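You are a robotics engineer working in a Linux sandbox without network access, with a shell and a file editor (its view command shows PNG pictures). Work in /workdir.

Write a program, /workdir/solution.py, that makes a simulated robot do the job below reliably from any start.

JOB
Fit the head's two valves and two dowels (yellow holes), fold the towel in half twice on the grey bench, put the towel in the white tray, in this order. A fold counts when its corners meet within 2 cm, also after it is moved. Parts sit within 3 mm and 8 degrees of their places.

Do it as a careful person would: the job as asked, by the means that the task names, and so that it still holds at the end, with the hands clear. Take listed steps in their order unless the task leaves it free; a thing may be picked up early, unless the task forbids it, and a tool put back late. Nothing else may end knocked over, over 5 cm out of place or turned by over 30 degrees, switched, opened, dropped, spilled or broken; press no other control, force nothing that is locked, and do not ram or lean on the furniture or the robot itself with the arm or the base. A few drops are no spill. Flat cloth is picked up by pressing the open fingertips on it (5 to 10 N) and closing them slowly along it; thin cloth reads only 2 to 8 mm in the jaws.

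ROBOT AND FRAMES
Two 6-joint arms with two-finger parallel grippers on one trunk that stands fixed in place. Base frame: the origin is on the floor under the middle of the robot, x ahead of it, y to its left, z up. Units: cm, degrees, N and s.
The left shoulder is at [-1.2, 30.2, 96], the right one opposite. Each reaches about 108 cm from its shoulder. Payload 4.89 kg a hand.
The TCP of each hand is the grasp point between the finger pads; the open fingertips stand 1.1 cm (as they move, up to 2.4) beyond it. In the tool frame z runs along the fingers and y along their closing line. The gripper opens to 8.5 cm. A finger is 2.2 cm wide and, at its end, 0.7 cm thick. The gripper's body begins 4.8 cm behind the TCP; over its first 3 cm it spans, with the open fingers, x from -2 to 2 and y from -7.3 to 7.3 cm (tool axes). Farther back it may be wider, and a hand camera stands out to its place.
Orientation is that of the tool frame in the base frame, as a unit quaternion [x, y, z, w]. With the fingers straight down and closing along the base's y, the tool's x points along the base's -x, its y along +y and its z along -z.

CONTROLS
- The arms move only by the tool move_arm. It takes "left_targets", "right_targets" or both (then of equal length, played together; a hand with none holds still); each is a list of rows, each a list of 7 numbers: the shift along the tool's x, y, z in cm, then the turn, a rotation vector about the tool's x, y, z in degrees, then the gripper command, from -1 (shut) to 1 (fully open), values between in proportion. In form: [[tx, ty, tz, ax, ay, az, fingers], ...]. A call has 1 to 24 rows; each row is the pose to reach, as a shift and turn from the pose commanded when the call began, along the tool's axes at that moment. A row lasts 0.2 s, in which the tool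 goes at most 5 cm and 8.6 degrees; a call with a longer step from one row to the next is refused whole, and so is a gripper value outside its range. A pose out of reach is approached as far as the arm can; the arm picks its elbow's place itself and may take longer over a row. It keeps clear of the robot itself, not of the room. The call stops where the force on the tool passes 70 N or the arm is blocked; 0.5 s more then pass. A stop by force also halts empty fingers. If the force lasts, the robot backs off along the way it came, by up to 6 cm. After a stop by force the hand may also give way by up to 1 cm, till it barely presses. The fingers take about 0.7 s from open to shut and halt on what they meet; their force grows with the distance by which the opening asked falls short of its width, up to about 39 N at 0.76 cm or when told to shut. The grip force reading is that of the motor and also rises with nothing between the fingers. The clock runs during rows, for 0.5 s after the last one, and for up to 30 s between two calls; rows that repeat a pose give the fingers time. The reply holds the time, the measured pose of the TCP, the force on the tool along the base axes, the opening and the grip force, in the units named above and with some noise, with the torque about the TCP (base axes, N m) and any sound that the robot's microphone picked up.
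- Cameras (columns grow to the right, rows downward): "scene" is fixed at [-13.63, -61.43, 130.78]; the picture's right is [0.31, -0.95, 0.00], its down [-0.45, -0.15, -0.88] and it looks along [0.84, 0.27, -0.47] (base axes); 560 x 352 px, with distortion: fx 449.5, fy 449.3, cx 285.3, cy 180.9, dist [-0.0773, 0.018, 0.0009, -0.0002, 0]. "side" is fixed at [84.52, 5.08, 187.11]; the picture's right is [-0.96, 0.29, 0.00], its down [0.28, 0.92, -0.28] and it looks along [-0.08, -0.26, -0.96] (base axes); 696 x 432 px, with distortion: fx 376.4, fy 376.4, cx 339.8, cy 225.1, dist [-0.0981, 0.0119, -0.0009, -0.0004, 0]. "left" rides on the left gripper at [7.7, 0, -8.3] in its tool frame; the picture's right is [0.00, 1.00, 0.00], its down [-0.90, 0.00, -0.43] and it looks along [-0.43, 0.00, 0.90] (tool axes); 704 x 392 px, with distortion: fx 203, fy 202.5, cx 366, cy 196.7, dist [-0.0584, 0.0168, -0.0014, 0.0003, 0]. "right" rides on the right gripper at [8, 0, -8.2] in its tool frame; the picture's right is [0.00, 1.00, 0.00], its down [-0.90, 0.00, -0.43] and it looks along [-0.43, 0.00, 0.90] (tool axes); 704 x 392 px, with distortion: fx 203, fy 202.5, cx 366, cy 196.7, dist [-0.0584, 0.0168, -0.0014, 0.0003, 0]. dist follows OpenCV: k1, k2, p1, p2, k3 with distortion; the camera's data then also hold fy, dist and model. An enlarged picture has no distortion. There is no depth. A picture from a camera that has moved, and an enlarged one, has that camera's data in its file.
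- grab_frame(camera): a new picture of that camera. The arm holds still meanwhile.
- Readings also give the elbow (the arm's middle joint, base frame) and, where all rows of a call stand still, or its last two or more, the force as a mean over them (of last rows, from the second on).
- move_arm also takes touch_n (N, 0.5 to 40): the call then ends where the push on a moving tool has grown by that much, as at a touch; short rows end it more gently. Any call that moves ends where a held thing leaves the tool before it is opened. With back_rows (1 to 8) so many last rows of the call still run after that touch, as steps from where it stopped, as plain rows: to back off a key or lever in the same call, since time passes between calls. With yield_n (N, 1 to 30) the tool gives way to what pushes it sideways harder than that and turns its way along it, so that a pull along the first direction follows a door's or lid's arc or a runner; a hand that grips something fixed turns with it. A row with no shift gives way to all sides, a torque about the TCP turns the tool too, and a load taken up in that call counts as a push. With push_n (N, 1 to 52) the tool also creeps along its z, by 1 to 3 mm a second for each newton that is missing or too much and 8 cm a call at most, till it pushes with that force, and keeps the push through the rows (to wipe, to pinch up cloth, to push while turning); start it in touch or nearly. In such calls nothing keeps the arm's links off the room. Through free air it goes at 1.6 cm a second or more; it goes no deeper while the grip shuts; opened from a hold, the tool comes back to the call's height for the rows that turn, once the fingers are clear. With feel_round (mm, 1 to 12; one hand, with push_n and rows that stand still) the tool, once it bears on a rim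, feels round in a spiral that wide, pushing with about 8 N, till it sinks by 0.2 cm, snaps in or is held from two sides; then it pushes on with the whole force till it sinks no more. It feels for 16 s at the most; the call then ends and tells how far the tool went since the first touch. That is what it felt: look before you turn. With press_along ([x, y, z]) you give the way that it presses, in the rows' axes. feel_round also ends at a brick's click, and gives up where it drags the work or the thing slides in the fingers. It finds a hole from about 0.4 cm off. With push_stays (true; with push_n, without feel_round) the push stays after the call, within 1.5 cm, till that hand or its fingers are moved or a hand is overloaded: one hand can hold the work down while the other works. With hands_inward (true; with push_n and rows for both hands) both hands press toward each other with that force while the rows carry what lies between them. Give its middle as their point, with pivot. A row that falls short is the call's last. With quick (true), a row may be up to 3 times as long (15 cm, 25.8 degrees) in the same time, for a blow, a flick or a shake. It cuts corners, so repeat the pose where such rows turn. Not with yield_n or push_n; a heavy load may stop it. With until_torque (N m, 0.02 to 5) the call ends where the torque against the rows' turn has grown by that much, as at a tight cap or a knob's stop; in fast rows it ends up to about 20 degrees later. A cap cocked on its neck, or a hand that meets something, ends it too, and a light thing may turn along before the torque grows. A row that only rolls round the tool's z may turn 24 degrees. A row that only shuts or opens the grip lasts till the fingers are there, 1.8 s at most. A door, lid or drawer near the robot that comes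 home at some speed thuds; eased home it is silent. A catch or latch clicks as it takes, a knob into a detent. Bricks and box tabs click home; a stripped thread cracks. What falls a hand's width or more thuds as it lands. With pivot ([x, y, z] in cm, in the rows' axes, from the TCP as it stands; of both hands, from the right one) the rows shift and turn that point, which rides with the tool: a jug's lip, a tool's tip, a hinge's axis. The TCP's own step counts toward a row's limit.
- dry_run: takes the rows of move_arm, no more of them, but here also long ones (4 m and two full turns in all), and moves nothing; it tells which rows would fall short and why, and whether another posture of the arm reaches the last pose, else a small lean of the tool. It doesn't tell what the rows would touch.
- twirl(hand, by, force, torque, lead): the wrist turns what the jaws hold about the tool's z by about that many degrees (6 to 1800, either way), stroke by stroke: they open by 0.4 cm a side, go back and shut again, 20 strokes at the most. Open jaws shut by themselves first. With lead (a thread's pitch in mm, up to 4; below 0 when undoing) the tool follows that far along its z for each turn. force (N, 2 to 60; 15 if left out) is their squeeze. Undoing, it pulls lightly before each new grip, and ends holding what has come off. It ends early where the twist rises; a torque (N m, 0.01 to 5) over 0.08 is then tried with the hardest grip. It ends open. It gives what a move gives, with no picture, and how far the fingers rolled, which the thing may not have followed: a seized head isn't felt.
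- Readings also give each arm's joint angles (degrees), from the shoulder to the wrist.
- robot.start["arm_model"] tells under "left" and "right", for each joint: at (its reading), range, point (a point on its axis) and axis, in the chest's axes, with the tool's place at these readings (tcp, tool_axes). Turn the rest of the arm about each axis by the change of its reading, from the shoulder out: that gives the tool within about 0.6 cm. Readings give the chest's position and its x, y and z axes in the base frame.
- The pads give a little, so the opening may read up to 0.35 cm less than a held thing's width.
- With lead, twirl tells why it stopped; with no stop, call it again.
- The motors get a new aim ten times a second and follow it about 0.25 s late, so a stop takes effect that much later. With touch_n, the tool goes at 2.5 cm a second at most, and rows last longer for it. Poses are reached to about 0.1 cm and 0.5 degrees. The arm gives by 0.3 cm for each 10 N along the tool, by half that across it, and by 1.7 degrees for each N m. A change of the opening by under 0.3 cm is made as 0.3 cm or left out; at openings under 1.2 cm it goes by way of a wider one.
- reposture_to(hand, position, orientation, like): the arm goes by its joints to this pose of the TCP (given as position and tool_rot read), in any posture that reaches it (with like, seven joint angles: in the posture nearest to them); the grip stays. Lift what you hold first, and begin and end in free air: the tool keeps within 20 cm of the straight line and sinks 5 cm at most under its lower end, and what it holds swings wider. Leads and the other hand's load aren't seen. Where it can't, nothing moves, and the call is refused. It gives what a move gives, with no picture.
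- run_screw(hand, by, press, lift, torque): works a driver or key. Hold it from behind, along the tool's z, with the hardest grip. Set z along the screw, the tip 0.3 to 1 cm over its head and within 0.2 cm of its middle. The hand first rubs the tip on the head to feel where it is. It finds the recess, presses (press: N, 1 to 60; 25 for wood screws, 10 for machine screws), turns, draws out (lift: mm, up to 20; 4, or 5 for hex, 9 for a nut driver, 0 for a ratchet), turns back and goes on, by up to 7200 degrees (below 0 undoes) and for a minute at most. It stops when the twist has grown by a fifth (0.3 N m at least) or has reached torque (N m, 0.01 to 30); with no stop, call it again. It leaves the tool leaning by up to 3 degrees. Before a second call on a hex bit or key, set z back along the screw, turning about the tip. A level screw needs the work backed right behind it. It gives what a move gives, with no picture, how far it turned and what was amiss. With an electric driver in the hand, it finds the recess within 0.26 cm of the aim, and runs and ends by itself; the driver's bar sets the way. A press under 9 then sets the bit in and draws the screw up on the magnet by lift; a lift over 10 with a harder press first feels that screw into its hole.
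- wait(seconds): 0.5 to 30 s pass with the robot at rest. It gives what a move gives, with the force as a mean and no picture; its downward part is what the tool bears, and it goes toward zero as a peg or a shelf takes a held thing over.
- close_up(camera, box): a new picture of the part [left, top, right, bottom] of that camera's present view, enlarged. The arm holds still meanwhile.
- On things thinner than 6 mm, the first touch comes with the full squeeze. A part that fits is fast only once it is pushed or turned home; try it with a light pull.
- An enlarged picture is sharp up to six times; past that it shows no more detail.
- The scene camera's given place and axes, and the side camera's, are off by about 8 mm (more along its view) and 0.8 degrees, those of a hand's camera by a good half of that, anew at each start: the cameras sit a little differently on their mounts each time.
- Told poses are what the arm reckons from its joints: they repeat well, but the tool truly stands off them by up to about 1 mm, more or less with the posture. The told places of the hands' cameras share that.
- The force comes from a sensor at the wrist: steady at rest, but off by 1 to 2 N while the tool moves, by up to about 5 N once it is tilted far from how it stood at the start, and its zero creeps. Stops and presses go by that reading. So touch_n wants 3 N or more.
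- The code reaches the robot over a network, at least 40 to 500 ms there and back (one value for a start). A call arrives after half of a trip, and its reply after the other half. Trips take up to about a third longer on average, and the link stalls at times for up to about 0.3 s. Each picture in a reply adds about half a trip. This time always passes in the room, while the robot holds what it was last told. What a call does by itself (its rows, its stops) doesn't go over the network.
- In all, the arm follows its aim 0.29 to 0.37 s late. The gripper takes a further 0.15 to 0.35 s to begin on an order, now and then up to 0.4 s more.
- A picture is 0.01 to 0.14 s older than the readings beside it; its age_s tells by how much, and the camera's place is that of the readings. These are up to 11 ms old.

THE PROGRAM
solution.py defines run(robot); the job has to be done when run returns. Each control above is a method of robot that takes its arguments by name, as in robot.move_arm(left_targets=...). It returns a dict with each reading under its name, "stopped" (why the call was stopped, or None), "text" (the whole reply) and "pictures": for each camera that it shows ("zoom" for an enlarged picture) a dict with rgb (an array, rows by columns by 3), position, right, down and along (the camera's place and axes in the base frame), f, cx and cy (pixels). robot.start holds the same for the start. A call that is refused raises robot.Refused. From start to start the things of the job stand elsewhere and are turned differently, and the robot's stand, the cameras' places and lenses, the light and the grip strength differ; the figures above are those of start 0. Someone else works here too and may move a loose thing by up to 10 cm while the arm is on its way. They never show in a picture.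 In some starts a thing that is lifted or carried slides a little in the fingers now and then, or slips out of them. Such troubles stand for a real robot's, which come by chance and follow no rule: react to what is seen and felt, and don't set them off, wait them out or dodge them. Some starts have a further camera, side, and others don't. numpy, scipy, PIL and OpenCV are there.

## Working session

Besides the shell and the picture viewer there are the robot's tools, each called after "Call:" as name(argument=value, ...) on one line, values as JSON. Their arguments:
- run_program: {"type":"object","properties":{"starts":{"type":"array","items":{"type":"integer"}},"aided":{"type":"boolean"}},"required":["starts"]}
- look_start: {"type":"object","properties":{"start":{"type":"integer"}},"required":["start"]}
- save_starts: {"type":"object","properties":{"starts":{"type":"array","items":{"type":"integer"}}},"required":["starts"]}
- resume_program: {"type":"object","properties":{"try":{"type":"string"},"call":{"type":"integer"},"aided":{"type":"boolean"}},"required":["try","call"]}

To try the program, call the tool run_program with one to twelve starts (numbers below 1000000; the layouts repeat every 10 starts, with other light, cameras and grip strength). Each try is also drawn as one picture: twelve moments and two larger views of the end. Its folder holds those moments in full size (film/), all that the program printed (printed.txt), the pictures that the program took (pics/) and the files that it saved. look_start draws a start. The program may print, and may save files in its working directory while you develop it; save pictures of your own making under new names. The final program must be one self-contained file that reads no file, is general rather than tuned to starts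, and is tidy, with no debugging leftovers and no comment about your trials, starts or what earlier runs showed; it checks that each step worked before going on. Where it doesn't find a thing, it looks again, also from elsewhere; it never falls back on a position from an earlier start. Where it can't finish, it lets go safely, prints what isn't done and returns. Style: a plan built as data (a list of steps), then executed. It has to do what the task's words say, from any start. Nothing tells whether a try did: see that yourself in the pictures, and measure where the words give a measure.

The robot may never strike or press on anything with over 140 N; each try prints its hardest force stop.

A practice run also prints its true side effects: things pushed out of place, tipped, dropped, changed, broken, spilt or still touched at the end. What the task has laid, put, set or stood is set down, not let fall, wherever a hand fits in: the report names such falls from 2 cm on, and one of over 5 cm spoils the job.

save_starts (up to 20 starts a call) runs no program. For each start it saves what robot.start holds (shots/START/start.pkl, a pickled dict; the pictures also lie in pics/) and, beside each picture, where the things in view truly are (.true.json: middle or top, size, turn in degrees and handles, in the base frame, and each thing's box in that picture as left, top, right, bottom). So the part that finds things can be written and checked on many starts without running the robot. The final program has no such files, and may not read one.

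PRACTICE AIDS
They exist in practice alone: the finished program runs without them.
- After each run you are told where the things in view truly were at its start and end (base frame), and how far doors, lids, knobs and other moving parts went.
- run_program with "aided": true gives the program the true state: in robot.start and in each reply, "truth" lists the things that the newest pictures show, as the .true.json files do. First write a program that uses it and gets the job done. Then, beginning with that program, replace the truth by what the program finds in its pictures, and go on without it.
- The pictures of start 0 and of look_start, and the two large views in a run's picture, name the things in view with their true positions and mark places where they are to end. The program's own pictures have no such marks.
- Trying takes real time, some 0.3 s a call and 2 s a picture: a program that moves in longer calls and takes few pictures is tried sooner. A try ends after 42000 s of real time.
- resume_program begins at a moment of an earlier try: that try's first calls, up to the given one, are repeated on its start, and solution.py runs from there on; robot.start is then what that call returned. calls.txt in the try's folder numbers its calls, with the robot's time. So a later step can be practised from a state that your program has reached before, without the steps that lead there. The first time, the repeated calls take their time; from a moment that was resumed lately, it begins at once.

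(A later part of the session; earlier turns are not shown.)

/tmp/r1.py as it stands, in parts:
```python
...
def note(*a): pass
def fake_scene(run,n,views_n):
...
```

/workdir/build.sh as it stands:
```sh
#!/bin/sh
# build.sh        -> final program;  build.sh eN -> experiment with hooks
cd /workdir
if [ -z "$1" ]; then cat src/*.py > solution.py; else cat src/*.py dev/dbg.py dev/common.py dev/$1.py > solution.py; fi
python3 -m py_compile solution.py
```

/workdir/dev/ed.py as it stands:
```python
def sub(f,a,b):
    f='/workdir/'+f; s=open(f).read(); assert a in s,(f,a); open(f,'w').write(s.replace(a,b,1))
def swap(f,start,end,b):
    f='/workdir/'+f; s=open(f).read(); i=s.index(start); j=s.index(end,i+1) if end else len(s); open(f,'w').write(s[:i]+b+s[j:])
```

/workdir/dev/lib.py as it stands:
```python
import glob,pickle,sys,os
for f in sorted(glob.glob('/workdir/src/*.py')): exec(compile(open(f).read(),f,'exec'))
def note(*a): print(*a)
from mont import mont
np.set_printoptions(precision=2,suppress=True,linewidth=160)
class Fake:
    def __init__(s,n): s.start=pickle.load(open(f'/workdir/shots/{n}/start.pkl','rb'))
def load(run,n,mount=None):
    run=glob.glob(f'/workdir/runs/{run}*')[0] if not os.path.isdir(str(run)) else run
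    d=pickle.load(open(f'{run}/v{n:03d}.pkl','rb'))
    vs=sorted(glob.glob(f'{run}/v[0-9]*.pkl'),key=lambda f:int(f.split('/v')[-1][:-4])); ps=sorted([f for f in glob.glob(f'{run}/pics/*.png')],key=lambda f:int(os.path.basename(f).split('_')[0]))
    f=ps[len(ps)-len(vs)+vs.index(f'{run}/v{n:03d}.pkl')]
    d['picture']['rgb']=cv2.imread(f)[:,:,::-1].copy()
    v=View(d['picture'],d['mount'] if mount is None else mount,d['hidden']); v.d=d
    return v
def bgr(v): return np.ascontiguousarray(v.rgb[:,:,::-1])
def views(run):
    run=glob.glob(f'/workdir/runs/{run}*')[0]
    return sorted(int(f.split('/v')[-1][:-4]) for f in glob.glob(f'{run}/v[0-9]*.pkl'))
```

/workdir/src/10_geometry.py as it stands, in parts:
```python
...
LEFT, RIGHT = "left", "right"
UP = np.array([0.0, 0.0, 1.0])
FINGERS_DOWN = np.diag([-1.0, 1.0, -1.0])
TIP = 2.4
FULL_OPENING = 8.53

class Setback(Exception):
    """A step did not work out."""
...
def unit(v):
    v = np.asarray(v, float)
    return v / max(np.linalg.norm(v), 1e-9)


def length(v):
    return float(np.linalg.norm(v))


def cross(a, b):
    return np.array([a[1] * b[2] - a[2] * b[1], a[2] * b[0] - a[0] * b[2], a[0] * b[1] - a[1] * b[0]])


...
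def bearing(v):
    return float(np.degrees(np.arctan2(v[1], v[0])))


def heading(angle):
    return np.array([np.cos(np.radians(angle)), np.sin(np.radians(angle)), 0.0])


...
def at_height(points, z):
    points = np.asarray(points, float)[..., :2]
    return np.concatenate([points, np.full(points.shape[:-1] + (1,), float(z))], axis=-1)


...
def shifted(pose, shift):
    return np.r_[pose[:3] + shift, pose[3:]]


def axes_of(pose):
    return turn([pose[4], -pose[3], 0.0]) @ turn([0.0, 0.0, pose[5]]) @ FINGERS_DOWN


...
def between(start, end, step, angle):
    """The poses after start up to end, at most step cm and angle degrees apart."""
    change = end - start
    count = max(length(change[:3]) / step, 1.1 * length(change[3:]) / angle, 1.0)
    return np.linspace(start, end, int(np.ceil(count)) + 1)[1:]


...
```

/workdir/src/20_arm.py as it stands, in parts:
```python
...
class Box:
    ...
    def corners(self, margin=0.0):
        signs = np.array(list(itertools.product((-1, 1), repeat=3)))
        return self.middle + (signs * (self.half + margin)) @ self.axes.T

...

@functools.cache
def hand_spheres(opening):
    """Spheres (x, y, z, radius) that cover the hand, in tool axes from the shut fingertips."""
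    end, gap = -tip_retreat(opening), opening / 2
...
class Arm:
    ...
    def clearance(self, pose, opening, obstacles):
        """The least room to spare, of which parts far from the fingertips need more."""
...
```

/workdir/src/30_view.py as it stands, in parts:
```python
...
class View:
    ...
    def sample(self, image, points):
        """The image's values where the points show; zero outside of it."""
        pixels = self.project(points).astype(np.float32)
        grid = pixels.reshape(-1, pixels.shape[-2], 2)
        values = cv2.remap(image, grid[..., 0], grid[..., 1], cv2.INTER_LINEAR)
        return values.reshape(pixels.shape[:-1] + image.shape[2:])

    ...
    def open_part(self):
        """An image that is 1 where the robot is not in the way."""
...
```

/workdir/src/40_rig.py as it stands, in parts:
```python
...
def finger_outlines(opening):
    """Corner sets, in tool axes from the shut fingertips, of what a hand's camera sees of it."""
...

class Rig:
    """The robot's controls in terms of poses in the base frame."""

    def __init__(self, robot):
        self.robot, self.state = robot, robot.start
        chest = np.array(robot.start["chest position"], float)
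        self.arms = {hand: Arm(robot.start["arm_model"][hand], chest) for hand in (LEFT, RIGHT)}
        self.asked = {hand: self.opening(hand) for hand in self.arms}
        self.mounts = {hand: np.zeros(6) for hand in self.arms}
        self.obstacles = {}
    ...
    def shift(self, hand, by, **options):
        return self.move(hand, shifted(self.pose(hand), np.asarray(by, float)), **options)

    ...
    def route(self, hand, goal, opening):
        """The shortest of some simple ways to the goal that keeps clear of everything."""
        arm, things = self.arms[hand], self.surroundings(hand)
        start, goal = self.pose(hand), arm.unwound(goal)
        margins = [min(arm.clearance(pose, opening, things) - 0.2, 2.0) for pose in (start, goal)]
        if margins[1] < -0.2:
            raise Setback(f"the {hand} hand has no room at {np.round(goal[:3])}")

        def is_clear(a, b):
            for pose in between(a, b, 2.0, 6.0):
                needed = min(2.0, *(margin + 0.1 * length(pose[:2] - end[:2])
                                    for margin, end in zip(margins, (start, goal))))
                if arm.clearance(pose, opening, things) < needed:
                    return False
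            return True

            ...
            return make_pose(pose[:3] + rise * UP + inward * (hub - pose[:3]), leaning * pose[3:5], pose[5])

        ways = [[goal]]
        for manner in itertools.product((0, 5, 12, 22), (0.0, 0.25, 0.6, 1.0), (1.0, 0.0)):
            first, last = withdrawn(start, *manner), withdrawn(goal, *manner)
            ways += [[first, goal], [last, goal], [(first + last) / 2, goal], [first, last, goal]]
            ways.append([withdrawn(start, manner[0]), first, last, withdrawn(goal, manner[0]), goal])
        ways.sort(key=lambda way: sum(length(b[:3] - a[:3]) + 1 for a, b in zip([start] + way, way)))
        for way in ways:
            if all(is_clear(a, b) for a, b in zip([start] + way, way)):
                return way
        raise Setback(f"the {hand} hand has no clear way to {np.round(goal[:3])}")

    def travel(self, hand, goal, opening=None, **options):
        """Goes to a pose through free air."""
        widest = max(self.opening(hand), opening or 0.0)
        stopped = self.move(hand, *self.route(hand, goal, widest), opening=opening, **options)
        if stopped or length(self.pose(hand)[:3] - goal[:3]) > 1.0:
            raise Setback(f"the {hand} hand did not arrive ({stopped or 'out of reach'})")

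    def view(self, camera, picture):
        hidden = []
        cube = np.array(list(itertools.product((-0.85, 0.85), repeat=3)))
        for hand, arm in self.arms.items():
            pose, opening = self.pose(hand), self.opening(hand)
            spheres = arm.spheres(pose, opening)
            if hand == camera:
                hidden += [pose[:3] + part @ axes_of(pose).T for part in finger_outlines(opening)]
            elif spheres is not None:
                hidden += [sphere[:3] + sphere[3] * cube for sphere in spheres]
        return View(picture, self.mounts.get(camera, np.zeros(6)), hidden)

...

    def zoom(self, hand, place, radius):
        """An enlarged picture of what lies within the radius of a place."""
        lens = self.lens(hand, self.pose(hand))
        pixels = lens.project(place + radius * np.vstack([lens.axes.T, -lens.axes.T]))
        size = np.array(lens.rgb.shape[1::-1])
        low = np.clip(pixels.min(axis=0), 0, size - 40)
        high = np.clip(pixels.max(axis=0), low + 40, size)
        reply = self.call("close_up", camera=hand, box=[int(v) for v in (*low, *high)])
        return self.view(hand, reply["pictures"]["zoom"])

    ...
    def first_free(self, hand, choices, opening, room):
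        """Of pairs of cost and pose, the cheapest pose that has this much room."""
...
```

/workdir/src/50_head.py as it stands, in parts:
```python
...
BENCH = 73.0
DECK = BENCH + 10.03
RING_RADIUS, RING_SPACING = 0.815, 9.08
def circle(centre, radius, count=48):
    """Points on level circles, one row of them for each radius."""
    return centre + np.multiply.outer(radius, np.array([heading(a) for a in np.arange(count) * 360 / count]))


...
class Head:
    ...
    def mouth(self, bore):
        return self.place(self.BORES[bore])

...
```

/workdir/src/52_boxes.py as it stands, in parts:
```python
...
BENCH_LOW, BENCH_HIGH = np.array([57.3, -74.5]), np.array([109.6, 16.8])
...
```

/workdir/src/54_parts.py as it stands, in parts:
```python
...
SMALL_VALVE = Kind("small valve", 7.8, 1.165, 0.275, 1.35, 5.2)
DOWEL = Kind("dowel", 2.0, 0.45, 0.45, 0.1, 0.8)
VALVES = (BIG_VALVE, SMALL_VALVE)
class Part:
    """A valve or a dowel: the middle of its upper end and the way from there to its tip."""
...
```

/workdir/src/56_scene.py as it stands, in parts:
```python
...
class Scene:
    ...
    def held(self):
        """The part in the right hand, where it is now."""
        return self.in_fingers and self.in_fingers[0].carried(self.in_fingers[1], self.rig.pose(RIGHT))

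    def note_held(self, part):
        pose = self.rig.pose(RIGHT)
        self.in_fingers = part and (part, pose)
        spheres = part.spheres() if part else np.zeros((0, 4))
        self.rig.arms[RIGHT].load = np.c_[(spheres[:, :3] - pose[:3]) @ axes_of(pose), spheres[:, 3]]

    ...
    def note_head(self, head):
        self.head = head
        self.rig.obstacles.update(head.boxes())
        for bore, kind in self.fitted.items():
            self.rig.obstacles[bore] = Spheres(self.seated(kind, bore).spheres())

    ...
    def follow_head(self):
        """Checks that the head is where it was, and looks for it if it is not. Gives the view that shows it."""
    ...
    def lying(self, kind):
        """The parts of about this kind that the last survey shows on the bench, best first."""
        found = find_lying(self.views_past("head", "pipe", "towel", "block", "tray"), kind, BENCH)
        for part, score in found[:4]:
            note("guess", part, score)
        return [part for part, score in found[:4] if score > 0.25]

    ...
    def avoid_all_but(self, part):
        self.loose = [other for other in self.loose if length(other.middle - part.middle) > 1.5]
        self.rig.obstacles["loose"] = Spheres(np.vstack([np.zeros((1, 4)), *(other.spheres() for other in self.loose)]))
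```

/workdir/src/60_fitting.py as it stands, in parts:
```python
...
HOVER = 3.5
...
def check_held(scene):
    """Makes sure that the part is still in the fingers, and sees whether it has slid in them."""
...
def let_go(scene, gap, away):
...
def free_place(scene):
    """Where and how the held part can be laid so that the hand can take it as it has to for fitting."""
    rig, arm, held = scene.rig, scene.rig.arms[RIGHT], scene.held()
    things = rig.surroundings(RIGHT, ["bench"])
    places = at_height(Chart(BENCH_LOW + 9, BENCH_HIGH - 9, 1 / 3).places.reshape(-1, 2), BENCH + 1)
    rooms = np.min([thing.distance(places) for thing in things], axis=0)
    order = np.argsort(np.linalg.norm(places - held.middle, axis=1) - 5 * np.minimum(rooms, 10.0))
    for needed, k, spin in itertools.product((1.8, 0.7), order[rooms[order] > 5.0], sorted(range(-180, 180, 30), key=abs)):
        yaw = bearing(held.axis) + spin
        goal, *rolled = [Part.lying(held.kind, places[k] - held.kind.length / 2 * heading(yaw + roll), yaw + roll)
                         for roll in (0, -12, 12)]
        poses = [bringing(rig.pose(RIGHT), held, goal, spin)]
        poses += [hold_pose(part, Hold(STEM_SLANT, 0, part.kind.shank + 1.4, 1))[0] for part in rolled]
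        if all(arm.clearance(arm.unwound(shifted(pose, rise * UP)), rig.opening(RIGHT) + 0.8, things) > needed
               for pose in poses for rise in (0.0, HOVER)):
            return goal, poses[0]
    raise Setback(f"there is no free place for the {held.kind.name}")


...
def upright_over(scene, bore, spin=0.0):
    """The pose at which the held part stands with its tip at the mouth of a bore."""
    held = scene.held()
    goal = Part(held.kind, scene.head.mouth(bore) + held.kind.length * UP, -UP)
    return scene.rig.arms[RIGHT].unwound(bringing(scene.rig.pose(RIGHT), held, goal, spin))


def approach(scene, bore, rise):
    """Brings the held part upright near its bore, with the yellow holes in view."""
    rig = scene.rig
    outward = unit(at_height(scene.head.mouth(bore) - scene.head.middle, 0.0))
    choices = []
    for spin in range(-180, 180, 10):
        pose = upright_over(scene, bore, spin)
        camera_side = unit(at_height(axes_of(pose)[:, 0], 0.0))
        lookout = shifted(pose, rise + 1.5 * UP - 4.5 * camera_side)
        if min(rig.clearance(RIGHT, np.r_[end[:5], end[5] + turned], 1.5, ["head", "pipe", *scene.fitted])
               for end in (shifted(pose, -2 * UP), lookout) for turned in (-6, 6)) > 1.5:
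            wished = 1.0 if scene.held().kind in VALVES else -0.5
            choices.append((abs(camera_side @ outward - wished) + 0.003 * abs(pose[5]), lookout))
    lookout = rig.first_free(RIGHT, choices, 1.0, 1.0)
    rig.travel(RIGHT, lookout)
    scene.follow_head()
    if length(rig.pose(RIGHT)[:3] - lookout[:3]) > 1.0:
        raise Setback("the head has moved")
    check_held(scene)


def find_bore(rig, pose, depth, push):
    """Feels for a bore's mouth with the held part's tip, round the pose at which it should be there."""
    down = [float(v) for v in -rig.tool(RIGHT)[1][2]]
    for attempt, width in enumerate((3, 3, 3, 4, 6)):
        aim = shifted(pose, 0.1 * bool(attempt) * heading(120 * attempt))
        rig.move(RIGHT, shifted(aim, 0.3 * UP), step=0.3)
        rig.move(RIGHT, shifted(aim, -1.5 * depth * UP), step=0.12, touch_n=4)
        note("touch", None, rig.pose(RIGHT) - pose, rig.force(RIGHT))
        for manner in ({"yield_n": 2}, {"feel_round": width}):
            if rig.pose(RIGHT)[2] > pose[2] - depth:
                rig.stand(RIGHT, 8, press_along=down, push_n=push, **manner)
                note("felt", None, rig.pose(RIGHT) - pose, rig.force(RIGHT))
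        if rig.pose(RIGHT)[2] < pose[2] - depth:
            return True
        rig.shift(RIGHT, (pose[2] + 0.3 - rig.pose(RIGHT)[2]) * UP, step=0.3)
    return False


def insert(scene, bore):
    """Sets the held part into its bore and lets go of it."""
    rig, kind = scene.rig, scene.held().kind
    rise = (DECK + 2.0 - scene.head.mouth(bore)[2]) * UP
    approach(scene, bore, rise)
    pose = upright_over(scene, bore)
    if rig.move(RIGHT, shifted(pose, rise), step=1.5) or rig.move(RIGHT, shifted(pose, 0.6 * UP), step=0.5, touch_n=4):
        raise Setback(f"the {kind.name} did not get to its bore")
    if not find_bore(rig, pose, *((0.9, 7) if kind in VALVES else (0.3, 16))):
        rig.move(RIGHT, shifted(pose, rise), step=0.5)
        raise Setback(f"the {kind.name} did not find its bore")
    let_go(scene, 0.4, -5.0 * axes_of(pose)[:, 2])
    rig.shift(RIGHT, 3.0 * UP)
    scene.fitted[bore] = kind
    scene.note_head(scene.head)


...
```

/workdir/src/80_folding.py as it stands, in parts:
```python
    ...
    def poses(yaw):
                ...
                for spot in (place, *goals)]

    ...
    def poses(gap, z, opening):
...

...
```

```bash
cd /workdir/dev && cat > /tmp/p.py <<'E'
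from ed import *
sub('src/40_rig.py','''class Rig:
''','''def exposure(poses):
    """How long a way takes, weighted by how far a load would fall and how near to the bench's front edge."""
    path = np.vstack([between(a, b, 4.0, 8.0) for a, b in zip(poses, poses[1:])])
    height, inside = path[:, 2] - BENCH, path[:, 0] - BENCH_LOW[0]
    return np.sum(0.02 * height + 1 / (1 + np.exp((inside - 3 - 0.6 * height) / 3)))


def low_ways(start, goal):
    """Ways that keep low till they are well over the bench."""
    for ahead, aside, lift, rise in itertools.product((0, 6, 12, 20), (-4, 0, 4, 10, 20), (0, 3.5), (0, 6, 12)):
        inland = shifted(start, (ahead, aside, lift))
        over = np.r_[goal[:2], max(inland[2] + rise, goal[2]), goal[3:]]
        for low, high in ((start, start), (start, goal), (goal, goal)):
            yield [shifted(start, lift * UP), np.r_[inland[:3], low[3:]], np.r_[inland[:2], over[2], high[3:]],
                   over, goal]


class Rig:
''')
sub('src/40_rig.py','''        """The shortest of some simple ways to the goal that keeps clear of everything."""''',
'''        """Of some simple ways to the goal that keep clear of everything, the shortest or the safest for a load."""''')
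sub('src/40_rig.py','''        for way in ways:
            if all(is_clear''','''        if len(arm.load):
            ways = sorted([*ways, *low_ways(start, goal)], key=lambda way: exposure([start, *way]))
        for way in ways:
            if all(is_clear''')
sub('src/40_rig.py','''        def is_clear(a, b):
            for pose in between(a, b, 2.0, 6.0):''','''        @functools.cache
        def is_clear(a, b):
            for pose in between(np.array(a), np.array(b), 2.0, 6.0)[::-1]:''')
sub('src/40_rig.py','''            if all(is_clear(a, b) for a, b in zip([start] + way, way)):''','''            if all(is_clear(tuple(a), tuple(b)) for a, b in zip([start] + way, way)):''')
sub('src/40_rig.py','''        cube = np.array(list(itertools.product((-0.85, 0.85), repeat=3)))
        for hand, arm in self.arms.items():
            pose, opening = self.pose(hand), self.opening(hand)
            spheres = arm.spheres(pose, opening)
            if hand == camera:
                hidden += [pose[:3] + part @ axes_of(pose).T for part in finger_outlines(opening)]
            elif spheres is not None:
                hidden += [sphere[:3] + sphere[3] * cube for sphere in spheres]
''','''        for hand, arm in self.arms.items():
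            pose, opening = self.pose(hand), self.opening(hand)
            spheres = arm.spheres(pose, opening)
            if hand == camera:
                hidden += [pose[:3] + part @ axes_of(pose).T for part in finger_outlines(opening)]
            elif spheres is not None:
                hidden += [sphere[:3] + 0.85 * sphere[3] * CUBE for sphere in spheres]
''')
sub('src/20_arm.py','''        signs = np.array(list(itertools.product((-1, 1), repeat=3)))
        return self.middle + (signs * (self.half + margin)) @ self.axes.T''','''        return self.middle + (CUBE * (self.half + margin)) @ self.axes.T''')
sub('src/10_geometry.py','''TIP = 2.4
''','''CUBE = np.array(list(itertools.product((-1.0, 1.0), repeat=3)))
TIP = 2.4
''')
sub('src/40_rig.py','''    def zoom(self, hand''','''    def share_seen(self, hand, pose, points):
        """The share of the points that a hand's camera sees at a pose, past its fingers and their load."""
        load = np.vstack([sphere[:3] + sphere[3] * CUBE for sphere in self.arms[hand].load])
        lens = self.lens(hand, pose)
        lens.hidden = [pose[:3] + part @ axes_of(pose).T for part in [load, *finger_outlines(self.opening(hand))]]
        return lens.sample(lens.open_part(), points).mean()

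    def zoom(self, hand''')
swap('src/60_fitting.py','def approach(','def find_bore','''def lookout_for(scene, bore, rise):
    """A pose with the held part upright near its bore and the yellow holes in view."""
    rig = scene.rig
    outward = unit(at_height(scene.head.mouth(bore) - scene.head.middle, 0.0))
    rings = np.vstack([circle(hole, RING_RADIUS + 0.3, 12) for hole in scene.head.holes])
    wished, choices = 1.0 if scene.held().kind in VALVES else -0.5, []
    for spin in range(-180, 180, 10):
        pose = upright_over(scene, bore, spin)
        if min(rig.clearance(RIGHT, pose + [0, 0, -2, 0, 0, turned], 1.5, ["head", "pipe", *scene.fitted])
               for turned in (-6, 6)) < 1.5:
            continue
        camera_side = unit(at_height(axes_of(pose)[:, 0], 0.0))
        for aside in (0.0, -4.5, 4.5):
            lookout = shifted(pose, rise + 1.5 * UP - 4.5 * camera_side + aside * cross(UP, camera_side))
            cost = abs(camera_side @ outward - wished) + 0.003 * abs(pose[5]) + 0.02 * abs(aside)
            choices.append((cost - 3.0 * rig.share_seen(RIGHT, lookout, rings), lookout))
    return rig.first_free(RIGHT, choices, 1.5, 1.0)


def approach(scene, bore, rise):
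    """Brings the held part upright near its bore, anew if the head is no longer where it was."""
    rig = scene.rig
    for _ in range(3):
        lookout = lookout_for(scene, bore, rise)
        rig.travel(RIGHT, lookout)
        scene.follow_head()
        note("lookout", None, lookout, length(rig.pose(RIGHT)[:3] - lookout[:3]))
        check_held(scene)
        if length(rig.pose(RIGHT)[:3] - lookout[:3]) < 1.0:
            return
    raise Setback("the head's yellow holes do not show past the hand")


''')
sub('src/60_fitting.py','''    let_go(scene, 0.4, -5.0 * axes_of(pose)[:, 2])
    rig.shift(RIGHT, 3.0 * UP)
    scene.fitted[bore] = kind
    scene.note_head(scene.head)
''','''    let_go(scene, 0.4, -5.0 * axes_of(pose)[:, 2])
    rig.shift(RIGHT, 3.0 * UP)
    scene.fitted[bore] = kind
    scene.note_head(scene.head)
''')
E
python3 /tmp/p.py 2>&1 || (cp /tmp/p.py p_.py && python3 p_.py; rm p_.py)
cd /workdir; cat > /tmp/r2.py <<'E'
import sys,time,re; sys.path.insert(0,'/tmp')
from r1 import *
import lib
lib.note=lambda *a:None
for run in sys.argv[1:]:
    d=glob.glob(f'/workdir/runs/{run}*')[0]; lines=open(d+'/log.txt').read().split('\n'); vs=views(run)
    first=[int(l.split()[0]) for l in lines if ' guess ' in l][0]
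    sv=[k for k in vs if k<first][-6:]
    for i,l in enumerate(lines):
        if ' in hand ' in l and ' down ' in lines[i-1]:
            n=int(l.split()[0]); kind=[k for k in (*VALVES,DOWEL) if k.name in l][0]
            rig,sc,v=fake_scene(run,n,sv)
            pose=rig.pose(RIGHT)
            t=min([t for t in v.d['truth'] if 'lapped' in t['name'] or 'dowel' in t['name']],key=lambda t:length(t['centre']-pose[:3]))
            if kind==DOWEL: ax=-UP
            else: ax=unit(heading(t['yaw']+90)-0.13*UP)
            p=Part(kind,np.array(t['centre'])-ax*kind.length/2,ax)
            if kind!=DOWEL: sc.loose+=[q for q in sc.lying(SMALL_VALVE)[:2] if length((q.middle-p.middle)[:2])>2][:1]
            sc.avoid_all_but(Part(kind,p.top-3.5*UP,ax)); sc.note_held(p)
            hold=[x for x in lines[:i] if ' hold ' in x][-1]
            t0=time.time()
            try:
                if kind==DOWEL or '55' in hold.split('hold')[1][5:20]:
                    bore={'big valve':'big guide','small valve':'small guide','dowel':'first hole'}[kind.name]
                    goal=lookout_for(sc,bore,(DECK+2-sc.head.mouth(bore)[2])*UP)
                    seen=rig.share_seen(RIGHT,goal,np.vstack([circle(h,1.1,12) for h in sc.head.holes]))
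                else: goal=shifted(free_place(sc)[1],HOVER*UP); seen=-1
                t1=time.time(); way=rig.route(RIGHT,goal,.6)
            except Setback as e: print(run,n,e); continue
            way=[w for a,w in zip([pose]+way,way) if length(a-w)>.01]
            print(run,n,kind.name[:5],'seen %.2f t %.1f %.1f exp %.1f'%(seen,t1-t0,time.time()-t1,exposure([pose]+way)),*[np.round(w[[0,1,2,5]]).astype(int).tolist() for w in [pose]+way])
E
python3 /tmp/r2.py 052_start24 052_start26 052_start38 027_start31 027_start32 027_start39 027_start33 | sed 's/, /,/g'
```

```text
Traceback (most recent call last):
  File "/tmp/p.py", line 1, in <module>
    from ed import *
ModuleNotFoundError: No module named 'ed'
052_start24 38 small seen 0.83 t 0.1 0.1 exp 8.3 [70,-66,77,-24] [70,-66,81,-24] [82,-56,81,76] [82,-56,91,76] [71,-31,91,76]
052_start24 114 big v seen 0.79 t 0.2 0.1 exp 8.3 [79,-69,77,-146] [74,-53,89,-126] [68,-37,91,-106]
052_start24 162 dowel seen 1.00 t 0.1 0.1 exp 3.9 [67,-54,81,-30] [87,-44,81,30] [87,-44,88,30] [78,-34,88,30]
052_start24 209 dowel seen 1.00 t 0.1 0.1 exp 4.1 [68,-57,81,-30] [88,-47,81,30] [88,-47,88,30] [78,-34,88,30]
052_start26 39 small seen -1.00 t 0.2 0.5 exp 21.8 [64,-60,77,-183] [64,-55,89,-183] [87,-31,89,27] [95,-27,77,27]
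052_start26 65 big v seen -1.00 t 0.7 0.3 exp 8.2 [75,-60,78,23] [75,-60,90,23] [90,-28,90,-67] [90,-28,78,-67]
052_start26 81 big v seen 0.83 t 0.1 0.1 exp 8.9 [90,-29,77,-69] [90,-29,89,-69] [67,-44,91,-149]
052_start38 39 small seen -1.00 t 0.4 0.7 exp 32.4 [59,-62,77,-198] [60,-57,89,-198] [85,-27,89,72] [93,-22,77,72]
052_start38 55 small seen 0.84 t 0.1 0.1 exp 8.6 [95,-27,77,12] [95,-27,81,12] [95,-31,81,-119] [95,-31,91,-119] [68,-44,91,-119]
052_start38 104 big v seen 0.79 t 0.1 0.1 exp 14.2 [65,-71,77,-157] [65,-71,81,-157] [85,-61,81,-157] [85,-61,91,63] [73,-40,91,63]
052_start38 153 dowel seen 1.00 t 0.1 0.1 exp 5.0 [72,-60,81,60] [72,-60,85,60] [84,-50,85,60] [84,-50,88,60] [68,-35,88,80]
052_start38 201 dowel seen 1.00 t 0.1 0.1 exp 6.4 [71,-64,82,75] [69,-58,87,75] [67,-35,88,85]
027_start31 39 big v seen 0.62 t 0.1 0.2 exp 10.7 [79,-66,77,-156] [70,-53,89,-143] [67,-46,91,-131]
027_start31 91 the right hand has no clear way to [66.  4. 78.]
027_start31 107 small seen 0.88 t 0.1 0.1 exp 10.5 [66,-6,77,62] [66,-6,82,62] [68,-41,91,61]
027_start31 152 dowel seen 1.00 t 0.1 0.1 exp 3.6 [62,-65,82,60] [82,-55,82,30] [82,-55,88,30] [78,-44,88,30]
027_start31 198 dowel seen 1.00 t 0.1 0.1 exp 4.5 [64,-62,81,0] [71,-53,90,15] [78,-44,88,30]
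027_start32 39 small seen -1.00 t 0.0 0.2 exp 13.4 [59,-70,77,-170] [59,-70,81,-170] [79,-66,81,-170] [79,-66,87,-170] [66,-25,87,-80] [66,-25,77,-80]
027_start32 54 small seen 0.75 t 0.1 0.2 exp 14.9 [66,-26,77,-75] [66,-26,81,-75] [86,-22,81,-75] [86,-22,91,144] [67,-40,91,144]
027_start32 125 big v seen -1.00 t 0.0 0.1 exp 1.7 [79,-70,78,49] [87,-52,83,64] [96,-34,78,79]
027_start32 140 big v seen 0.50 t 0.1 0.1 exp 6.3 [96,-30,77,79] [78,-36,89,49] [70,-38,91,19]
027_start32 185 dowel seen 1.00 t 0.1 0.1 exp 3.8 [69,-62,82,45] [72,-50,90,25] [75,-39,88,5]
027_start32 230 dowel seen 1.00 t 0.2 0.1 exp 4.4 [69,-65,82,45] [72,-52,90,25] [75,-39,88,5]
027_start39 39 small seen 0.92 t 0.1 0.1 exp 10.6 [78,-63,77,-96] [78,-63,81,-96] [84,-67,81,65] [84,-67,92,65] [69,-38,92,65]
027_start39 97 big v seen -1.00 t 0.1 0.3 exp 7.8 [68,-70,77,11] [68,-70,80,11] [88,-50,80,11] [88,-50,86,11] [67,-24,86,-49] [67,-24,77,-49]
027_start39 112 big v seen 0.93 t 0.1 0.1 exp 11.1 [66,-23,77,-51] [72,-27,77,-51] [72,-27,91,59] [66,-37,91,59]
027_start39 157 dowel seen 1.00 t 0.1 0.1 exp 8.3 [65,-65,82,120] [85,-55,82,120] [85,-55,88,-50] [77,-46,88,-50]
027_start39 206 dowel seen 1.00 t 0.1 0.1 exp 5.1 [64,-61,81,0] [71,-54,90,-25] [77,-46,88,-50]
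027_start33 39 small seen -1.00 t 0.2 0.3 exp 4.6 [76,-58,77,-168] [76,-58,81,-168] [82,-58,81,-168] [95,-24,81,12] [95,-24,77,12]
027_start33 55 small seen 0.70 t 0.2 0.1 exp 4.9 [99,-24,77,42] [86,-34,89,22] [73,-44,91,3]
```

```bash
cd /workdir/dev && cat > p_.py <<'E'
from ed import *
swap('src/40_rig.py','''        for low, high in ((start, start)''','''

class Rig''','''        for shares in ((0, 0), (0, 1), (0.12, 0.12), (0.5, 0.7), (1, 1)):
            low, high = start[3:] + np.outer(shares, (goal - start)[3:])
            yield [shifted(start, lift * UP), np.r_[inland[:3], low], np.r_[inland[:2], over[2], high], over, goal]
''')
sub('src/60_fitting.py','''    order = np.argsort(np.linalg.norm(places - held.middle, axis=1) - 5 * np.minimum(rooms, 10.0))''',
'''    safety = 5 * np.minimum(rooms, 10.0) + 2 * np.minimum(places[:, 0] - BENCH_LOW[0], 20.0)
    order = np.argsort(np.linalg.norm(places - held.middle, axis=1) - safety)''')
E
python3 p_.py; rm p_.py; cd ..;  python3 /tmp/r2.py 052_start26 052_start38 027_start31 027_start32 027_start39 025_start20 025_start27 | sed 's/, /,/g' | grep -v dowel
```

```text
052_start26 39 small seen -1.00 t 0.1 0.6 exp 21.8 [64,-60,77,-183] [64,-55,89,-183] [87,-31,89,27] [95,-27,77,27]
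052_start26 65 big v seen -1.00 t 0.6 0.3 exp 8.2 [75,-60,78,23] [75,-60,90,23] [90,-28,90,-67] [90,-28,78,-67]
052_start26 81 big v seen 0.83 t 0.1 0.1 exp 6.7 [90,-29,77,-69] [90,-29,81,-69] [90,-33,81,-109] [90,-33,91,-125] [67,-44,91,-149]
052_start38 39 small seen -1.00 t 0.3 1.0 exp 32.4 [59,-62,77,-198] [60,-57,89,-198] [85,-27,89,72] [93,-22,77,72]
052_start38 55 small seen 0.84 t 0.1 0.1 exp 7.4 [95,-27,77,12] [95,-27,81,12] [95,-31,81,-54] [95,-31,91,-80] [68,-44,91,-119]
052_start38 104 big v seen 0.79 t 0.1 0.1 exp 14.2 [65,-71,77,-157] [65,-71,81,-157] [85,-61,81,-157] [85,-61,91,63] [73,-40,91,63]
027_start31 39 big v seen 0.62 t 0.1 0.2 exp 10.7 [79,-66,77,-156] [70,-53,89,-143] [67,-46,91,-131]
027_start31 91 the right hand has no clear way to [66.  4. 78.]
027_start31 107 small seen 0.88 t 0.1 0.1 exp 10.5 [66,-6,77,62] [66,-6,82,62] [68,-41,91,61]
027_start32 39 small seen -1.00 t 0.1 0.2 exp 7.5 [59,-70,77,-170] [59,-70,81,-170] [79,-66,81,-170] [95,-30,81,10] [95,-30,77,10]
027_start32 54 small seen 0.75 t 0.1 0.1 exp 12.8 [66,-26,77,-75] [66,-26,81,-75] [86,-26,81,35] [86,-26,91,78] [67,-40,91,144]
027_start32 125 big v seen -1.00 t 0.0 0.2 exp 1.7 [79,-70,78,49] [87,-52,83,64] [96,-34,78,79]
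027_start32 140 big v seen 0.50 t 0.1 0.1 exp 6.3 [96,-30,77,79] [78,-36,89,49] [70,-38,91,19]
027_start39 39 small seen 0.92 t 0.1 0.1 exp 8.2 [78,-63,77,-96] [78,-63,81,-96] [84,-59,81,-16] [84,-59,92,17] [69,-38,92,65]
027_start39 97 big v seen -1.00 t 0.1 0.4 exp 5.2 [68,-70,77,11] [68,-70,80,11] [88,-50,80,71] [88,-50,86,95] [84,-26,86,131] [84,-26,77,131]
027_start39 112 big v seen 0.93 t 0.1 0.1 exp 9.6 [66,-23,77,-51] [66,-23,81,-51] [78,-27,81,4] [78,-27,91,26] [66,-37,91,59]Traceback (most recent call last):
  File "/tmp/r2.py", line 7, in <module>
    first=[int(l.split()[0]) for l in lines if ' guess ' in l][0]
          ~~~~~~~~~~~~~~~~~~~~~~~~~~~~~~~~~~~~~~~~~~~~~~~~~~~~^^^
IndexError: list index out of range
```

```bash
cd /workdir; sed 's/^            way=\[w for a,w.*/            dbg(rig,pose,goal); sys.exit()/; s/except Setback as e: print(run,n,e); continue/except Setback as e: dbg(rig,pose,goal); sys.exit()/' /tmp/r2.py > /tmp/r3.py; sed -i '4a\
def dbg(rig,start,goal):\
    arm=rig.arms[RIGHT]; goal=arm.unwound(goal); print(start,goal,rig.pose(LEFT))\
    for way in sorted(low_ways(start,goal),key=lambda w:exposure([start,*w]))[::25]:\
        worst=(9,)\
        for k,(a,b) in enumerate(zip([start]+way,way)):\
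            for p in between(a,b,2,6):\
                for n,o in [*rig.obstacles.items(),("left",rig.surroundings(RIGHT)[-1])]: worst=min(worst,(round(arm.clearance(p,.6,[o]),2),k,n,p.round().tolist()))\
        print(round(exposure([start,*way]),1),way[1].round(),way[2].round()[2:],worst)' /tmp/r3.py; python3 /tmp/r3.py 052_start26 | cut -c1-200
```

```text
[  64.16  -59.97   77.08    4.7     3.64 -183.44] [ 94.9  -27.23  77.08  -1.52  -5.15  26.53] [41.97 19.99 99.96  0.    0.    0.  ]
3.4 [  84.  -60.   77.    4.    3. -158.] [  77.    4.    3. -158.] (-0.53, 1, 'side wall', [84.0, -60.0, 77.0, 4.0, 3.0, -158.0])
4.0 [ 84. -64.  77.   2.  -1. -78.] [ 77.   0.  -3. -36.] (-2.64, 1, 'side wall', [84.0, -64.0, 77.0, 2.0, -1.0, -78.0])
5.0 [  64.  -64.   77.    5.    4. -183.] [  77.    5.    4. -183.] (-3.86, 3, 'head', [75.0, -51.0, 77.0, 2.0, 0.0, -108.0])
6.3 [  84.  -56.   81.    4.    3. -158.] [  81.    4.    3. -158.] (-100.0, 3, 'back wall', [95.0, -27.0, 81.0, -2.0, -5.0, 27.0])
6.7 [  84.  -56.   81.    5.    4. -183.] [  81.    5.    4. -183.] (-100.0, 3, 'back wall', [95.0, -27.0, 81.0, -2.0, -5.0, 27.0])
7.1 [  76.  -56.   77.    4.    3. -158.] [  83.    4.    3. -158.] (-100.0, 3, 'back wall', [95.0, -27.0, 83.0, -2.0, -5.0, 27.0])
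7.7 [  84.  -50.   77.    5.    4. -183.] [  83.    5.    4. -183.] (-100.0, 3, 'back wall', [95.0, -28.0, 83.0, -1.0, -5.0, 21.0])
8.3 [  70.  -64.   77.    4.    3. -158.] [  83.    4.    3. -158.] (-100.0, 3, 'back wall', [95.0, -27.0, 83.0, -2.0, -5.0, 27.0])
8.7 [  70.  -50.   77.    5.    4. -183.] [  83.    5.    4. -183.] (-100.0, 3, 'back wall', [95.0, -27.0, 83.0, -2.0, -5.0, 27.0])
9.8 [ 84. -56.  81.  -2.  -5.  27.] [81. -2. -5. 27.] (-100.0, 3, 'back wall', [95.0, -27.0, 81.0, -2.0, -5.0, 27.0])
10.7 [  84.  -40.   81.    4.    3. -158.] [  87.    4.    3. -158.] (-100.0, 3, 'back wall', [94.0, -28.0, 87.0, -1.0, -5.0, 16.0])
11.1 [  84.  -64.   77.    4.    3. -158.] [  89.    4.    3. -158.] (-100.0, 3, 'back wall', [94.0, -30.0, 89.0, -1.0, -4.0, 10.0])
11.5 [  76.  -56.   77.    4.    3. -158.] [  89.    4.    3. -158.] (-100.0, 3, 'back wall', [94.0, -29.0, 89.0, -1.0, -5.0, 16.0])
12.0 [  76.  -50.   81.    5.    4. -183.] [87. -2. -5. 27.] (-100.0, 3, 'back wall', [95.0, -27.0, 87.0, -2.0, -5.0, 27.0])
12.3 [  70.  -60.   81.    5.    4. -183.] [  87.    5.    4. -183.] (-100.0, 3, 'back wall', [94.0, -28.0, 87.0, -1.0, -5.0, 21.0])
13.3 [ 76. -40.  81.  -2.  -5.  27.] [87. -2. -5. 27.] (-100.0, 3, 'back wall', [95.0, -27.0, 87.0, -2.0, -5.0, 27.0])
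14.4 [ 64. -40.  77.   2.  -1. -78.] [ 83.   0.  -3. -36.] (-100.0, 3, 'back wall', [95.0, -27.0, 83.0, -2.0, -5.0, 27.0])
15.3 [ 64. -64.  77.   2.  -1. -78.] [ 83.   0.  -3. -36.] (-100.0, 3, 'back wall', [95.0, -27.0, 83.0, -2.0, -5.0, 27.0])
16.4 [ 76. -56.  81.  -2.  -5.  27.] [93. -2. -5. 27.] (-100.0, 3, 'back wall', [93.0, -30.0, 93.0, -2.0, -5.0, 27.0])
18.0 [ 64. -56.  81.   2.  -1. -78.] [ 81.   0.  -3. -36.] (-100.0, 3, 'back wall', [95.0, -27.0, 81.0, -2.0, -5.0, 27.0])
19.1 [ 70. -56.  81.  -2.  -5.  27.] [87. -2. -5. 27.] (-100.0, 3, 'back wall', [95.0, -27.0, 87.0, -2.0, -5.0, 27.0])
21.2 [  64.  -40.   77.    5.    4. -183.] [  89.    5.    4. -183.] (-100.0, 1, 'back wall', [64.0, -42.0, 77.0, 5.0, 4.0, -183.0])
24.4 [ 64. -56.  81.  -2.  -5.  27.] [81. -2. -5. 27.] (-100.0, 3, 'back wall', [95.0, -27.0, 81.0, -2.0, -5.0, 27.0])
27.3 [  70.  -64.   81.    5.    4. -183.] [93. -2. -5. 27.] (-100.0, 3, 'back wall', [93.0, -30.0, 93.0, -2.0, -5.0, 27.0])
```

```bash
cd /workdir/dev && cat > p_.py <<'E'
from ed import *
swap('src/40_rig.py','''        over = np.r_[goal[:2], max(inland''','''

class Rig''','''        top = max(inland[2] + rise, goal[2])
        for shares, short in itertools.product(((0, 0), (0, 1), (0.12, 0.12), (0.5, 0.7), (1, 1)), (0.0, 0.3)):
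            low, high = start[3:] + np.outer(shares, (goal - start)[3:])
            yield [shifted(start, lift * UP), np.r_[inland[:3], low], np.r_[inland[:2], top, high],
                   np.r_[goal[:2] + short * (inland - goal)[:2], top, goal[3:]], goal]
''')
swap('src/60_fitting.py','''    for needed, k, spin in itertools.product((1.8''','''        yaw = bearing(held.axis) + spin''','''    demands, spins = ((1.8, 9.0), (0.7, 6.0)), sorted(range(-180, 180, 30), key=abs)
    for (needed, headroom), k, spin in itertools.product(demands, order[rooms[order] > 5.0], spins):
''')
sub('src/60_fitting.py','''               for pose in poses for rise in (0.0, HOVER)):''','''               for pose in poses for rise in (0.0, HOVER, headroom)):''')
E
python3 p_.py; rm p_.py; cd ..;  python3 /tmp/r2.py 052_start26 052_start38 027_start31 027_start32 027_start39 027_start36 027_start38 052_start33 | sed 's/, /,/g' | grep -v dowel | head -30
```

```text
052_start26 39 small seen -1.00 t 0.7 0.5 exp 20.9 [64,-60,77,-183] [64,-56,77,-108] [64,-56,89,-78] [65,-33,89,-33] [65,-23,77,-33]
052_start26 65 big v seen -1.00 t 0.6 0.3 exp 8.2 [75,-60,78,23] [75,-60,90,23] [90,-28,90,-67] [90,-28,78,-67]
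052_start26 81 big v seen 0.83 t 0.1 0.2 exp 6.6 [90,-29,77,-69] [90,-29,81,-69] [90,-33,81,-109] [90,-33,91,-125] [74,-41,91,-149] [67,-44,91,-149]
052_start38 39 small seen -1.00 t 0.4 0.7 exp 23.5 [59,-62,77,-198] [59,-62,80,-198] [65,-58,80,-165] [65,-58,86,-165] [84,-33,86,72] [93,-22,77,72]
052_start38 55 small seen 0.84 t 0.1 0.2 exp 8.1 [95,-27,77,12] [95,-27,81,12] [95,-31,81,-54] [95,-31,91,-80] [76,-40,91,-119] [68,-44,91,-119]
052_start38 104 big v seen 0.79 t 0.1 0.2 exp 14.1 [65,-71,77,-157] [65,-71,81,-157] [85,-61,81,-157] [85,-61,91,63] [76,-46,91,63] [73,-40,91,63]
027_start31 39 big v seen 0.62 t 0.1 0.3 exp 10.7 [79,-66,77,-156] [70,-53,89,-143] [67,-46,91,-131]
027_start31 91 small seen -1.00 t 0.5 0.5 exp 9.6 [66,-72,78,-61] [66,-72,81,-61] [86,-68,81,-68] [86,-68,87,-68] [71,-26,87,-121] [65,-7,78,-121]
027_start31 107 small seen 0.88 t 0.1 0.2 exp 10.5 [66,-6,77,62] [66,-6,82,62] [68,-41,91,61]
027_start32 39 small seen -1.00 t 0.1 0.2 exp 7.5 [59,-70,77,-170] [59,-70,81,-170] [79,-66,81,-170] [95,-30,81,10] [95,-30,77,10]
027_start32 54 small seen 0.75 t 0.1 0.2 exp 13.2 [66,-26,77,-75] [66,-26,81,-75] [86,-26,81,35] [86,-26,91,78] [72,-36,91,144] [67,-40,91,144]
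027_start32 125 big v seen -1.00 t 0.0 0.2 exp 1.7 [79,-70,78,49] [87,-52,83,64] [96,-34,78,79]
027_start32 140 big v seen 0.50 t 0.1 0.2 exp 6.3 [96,-30,77,79] [78,-36,89,49] [70,-38,91,19]
027_start39 39 small seen 0.92 t 0.1 0.2 exp 9.1 [78,-63,77,-96] [78,-63,81,-96] [84,-59,81,-16] [84,-59,92,17] [74,-44,92,65] [69,-38,92,65]
027_start39 97 big v seen -1.00 t 0.1 0.5 exp 5.1 [68,-70,77,11] [68,-70,80,11] [88,-50,80,71] [88,-50,86,95] [85,-33,86,131] [84,-26,77,131]
027_start39 112 big v seen 0.93 t 0.1 0.2 exp 9.6 [66,-23,77,-51] [66,-23,81,-51] [78,-27,81,4] [78,-27,91,26] [66,-37,91,59]
027_start36 39 small seen -1.00 t 0.6 0.6 exp 19.8 [64,-60,77,-183] [64,-56,77,-123] [64,-56,89,-99] [66,-25,89,-63] [66,-25,77,-63]
027_start36 55 small seen 0.67 t 0.1 0.2 exp 4.2 [96,-24,77,55] [85,-34,89,46] [73,-43,91,36]
027_start36 102 big v seen 0.75 t 0.1 0.3 exp 14.9 [76,-59,77,24] [76,-59,81,24] [96,-55,81,24] [96,-55,91,24] [76,-48,91,-151] [67,-44,91,-151]
027_start38 39 small seen -1.00 t 0.4 0.7 exp 23.3 [59,-62,77,-197] [59,-62,80,-197] [65,-58,80,-197] [65,-58,86,-197] [84,-33,86,73] [93,-22,77,73]
027_start38 55 small seen 0.79 t 0.1 0.2 exp 8.2 [95,-27,77,13] [95,-27,81,13] [95,-31,81,-57] [95,-31,91,-85] [76,-40,91,-128] [67,-44,91,-128]
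027_start38 104 big v seen 0.79 t 0.1 0.2 exp 14.1 [65,-71,77,-157] [65,-71,81,-157] [85,-61,81,-157] [85,-61,91,63] [76,-46,91,63] [73,-40,91,63]
052_start33 39 small seen -1.00 t 0.2 0.4 exp 4.2 [76,-58,77,-168] [76,-58,81,-168] [88,-58,81,-146] [95,-24,81,12] [95,-24,77,12]
052_start33 55 small seen 0.69 t 0.1 0.2 exp 4.9 [99,-24,77,42] [86,-34,89,23] [73,-44,91,3]
052_start33 102 big v seen -1.00 t 0.1 0.5 exp 2.3 [71,-73,77,29] [85,-49,82,29] [98,-24,77,29]
052_start33 117 big v seen 0.76 t 0.1 0.2 exp 9.7 [78,-65,77,-38] [78,-65,81,-38] [98,-61,81,49] [98,-61,91,84] [76,-45,91,136] [67,-38,91,136]
052_start33 141 big v seen 0.71 t 0.1 0.2 exp 5.4 [99,-24,77,55] [99,-24,81,55] [99,-28,81,102] [99,-28,91,121] [80,-31,91,149] [73,-32,91,149]
052_start33 165 big v seen 0.73 t 0.1 0.2 exp 5.4 [99,-24,77,55] [99,-24,81,55] [99,-28,81,102] [99,-28,91,121] [80,-31,91,149] [73,-32,91,149]
052_start33 189 big v seen 0.71 t 0.1 0.2 exp 5.4 [99,-24,77,56] [99,-24,82,56] [73,-32,91,150]
052_start33 213 big v seen 0.71 t 0.1 0.2 exp 5.4 [99,-24,77,55] [99,-24,81,55] [99,-28,81,102] [99,-28,91,121] [80,-31,91,150] [73,-32,91,150]
```

```bash
cd /workdir/dev && cat > p_.py <<'E'
from ed import *
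swap('src/60_fitting.py','''    demands, spins = ((1.8''','''        yaw = bearing(held.axis) + spin''','''    spins = sorted(range(-180, 180, 30), key=abs)
    for needed, k, spin in itertools.product((1.8, 0.7), order[rooms[order] > 5.0], spins):
''')
sub('src/60_fitting.py','''(0.0, HOVER, headroom)):''','''(0.0, HOVER + 1)):''')
sub('src/60_fitting.py','''0.003 * abs(pose[5]) + 0.02 * abs(aside)''','''0.003 * abs(pose[5]) - 0.03 * lookout[0]''')
E
python3 p_.py; rm p_.py; cd ..;  python3 /tmp/r2.py 052_start26 027_start31  | sed 's/, /,/g' | grep -v dowel | head -30; cp /tmp/r1.py dev/fake.py; ./build.sh e36
```

```text
052_start26 39 small seen -1.00 t 0.3 0.7 exp 20.0 [64,-60,77,-183] [64,-60,81,-183] [64,-60,87,-183] [86,-35,87,57] [95,-25,77,57]
052_start26 65 big v seen -1.00 t 0.6 0.3 exp 8.2 [75,-60,78,23] [75,-60,90,23] [90,-28,90,-67] [90,-28,78,-67]
052_start26 81 big v seen 0.83 t 0.1 0.2 exp 6.6 [90,-29,77,-69] [90,-29,81,-69] [90,-33,81,-109] [90,-33,91,-125] [74,-41,91,-149] [67,-44,91,-149]
027_start31 39 big v seen 0.62 t 0.1 0.3 exp 10.7 [79,-66,77,-156] [70,-53,89,-143] [67,-46,91,-131]
027_start31 91 small seen -1.00 t 0.5 0.4 exp 9.1 [66,-72,78,-61] [66,-72,81,-61] [86,-68,81,-65] [86,-68,87,-65] [72,-26,87,-91] [66,-8,78,-91]
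027_start31 107 small seen 0.88 t 0.1 0.2 exp 10.5 [66,-6,77,62] [66,-6,82,62] [68,-41,91,61]
```

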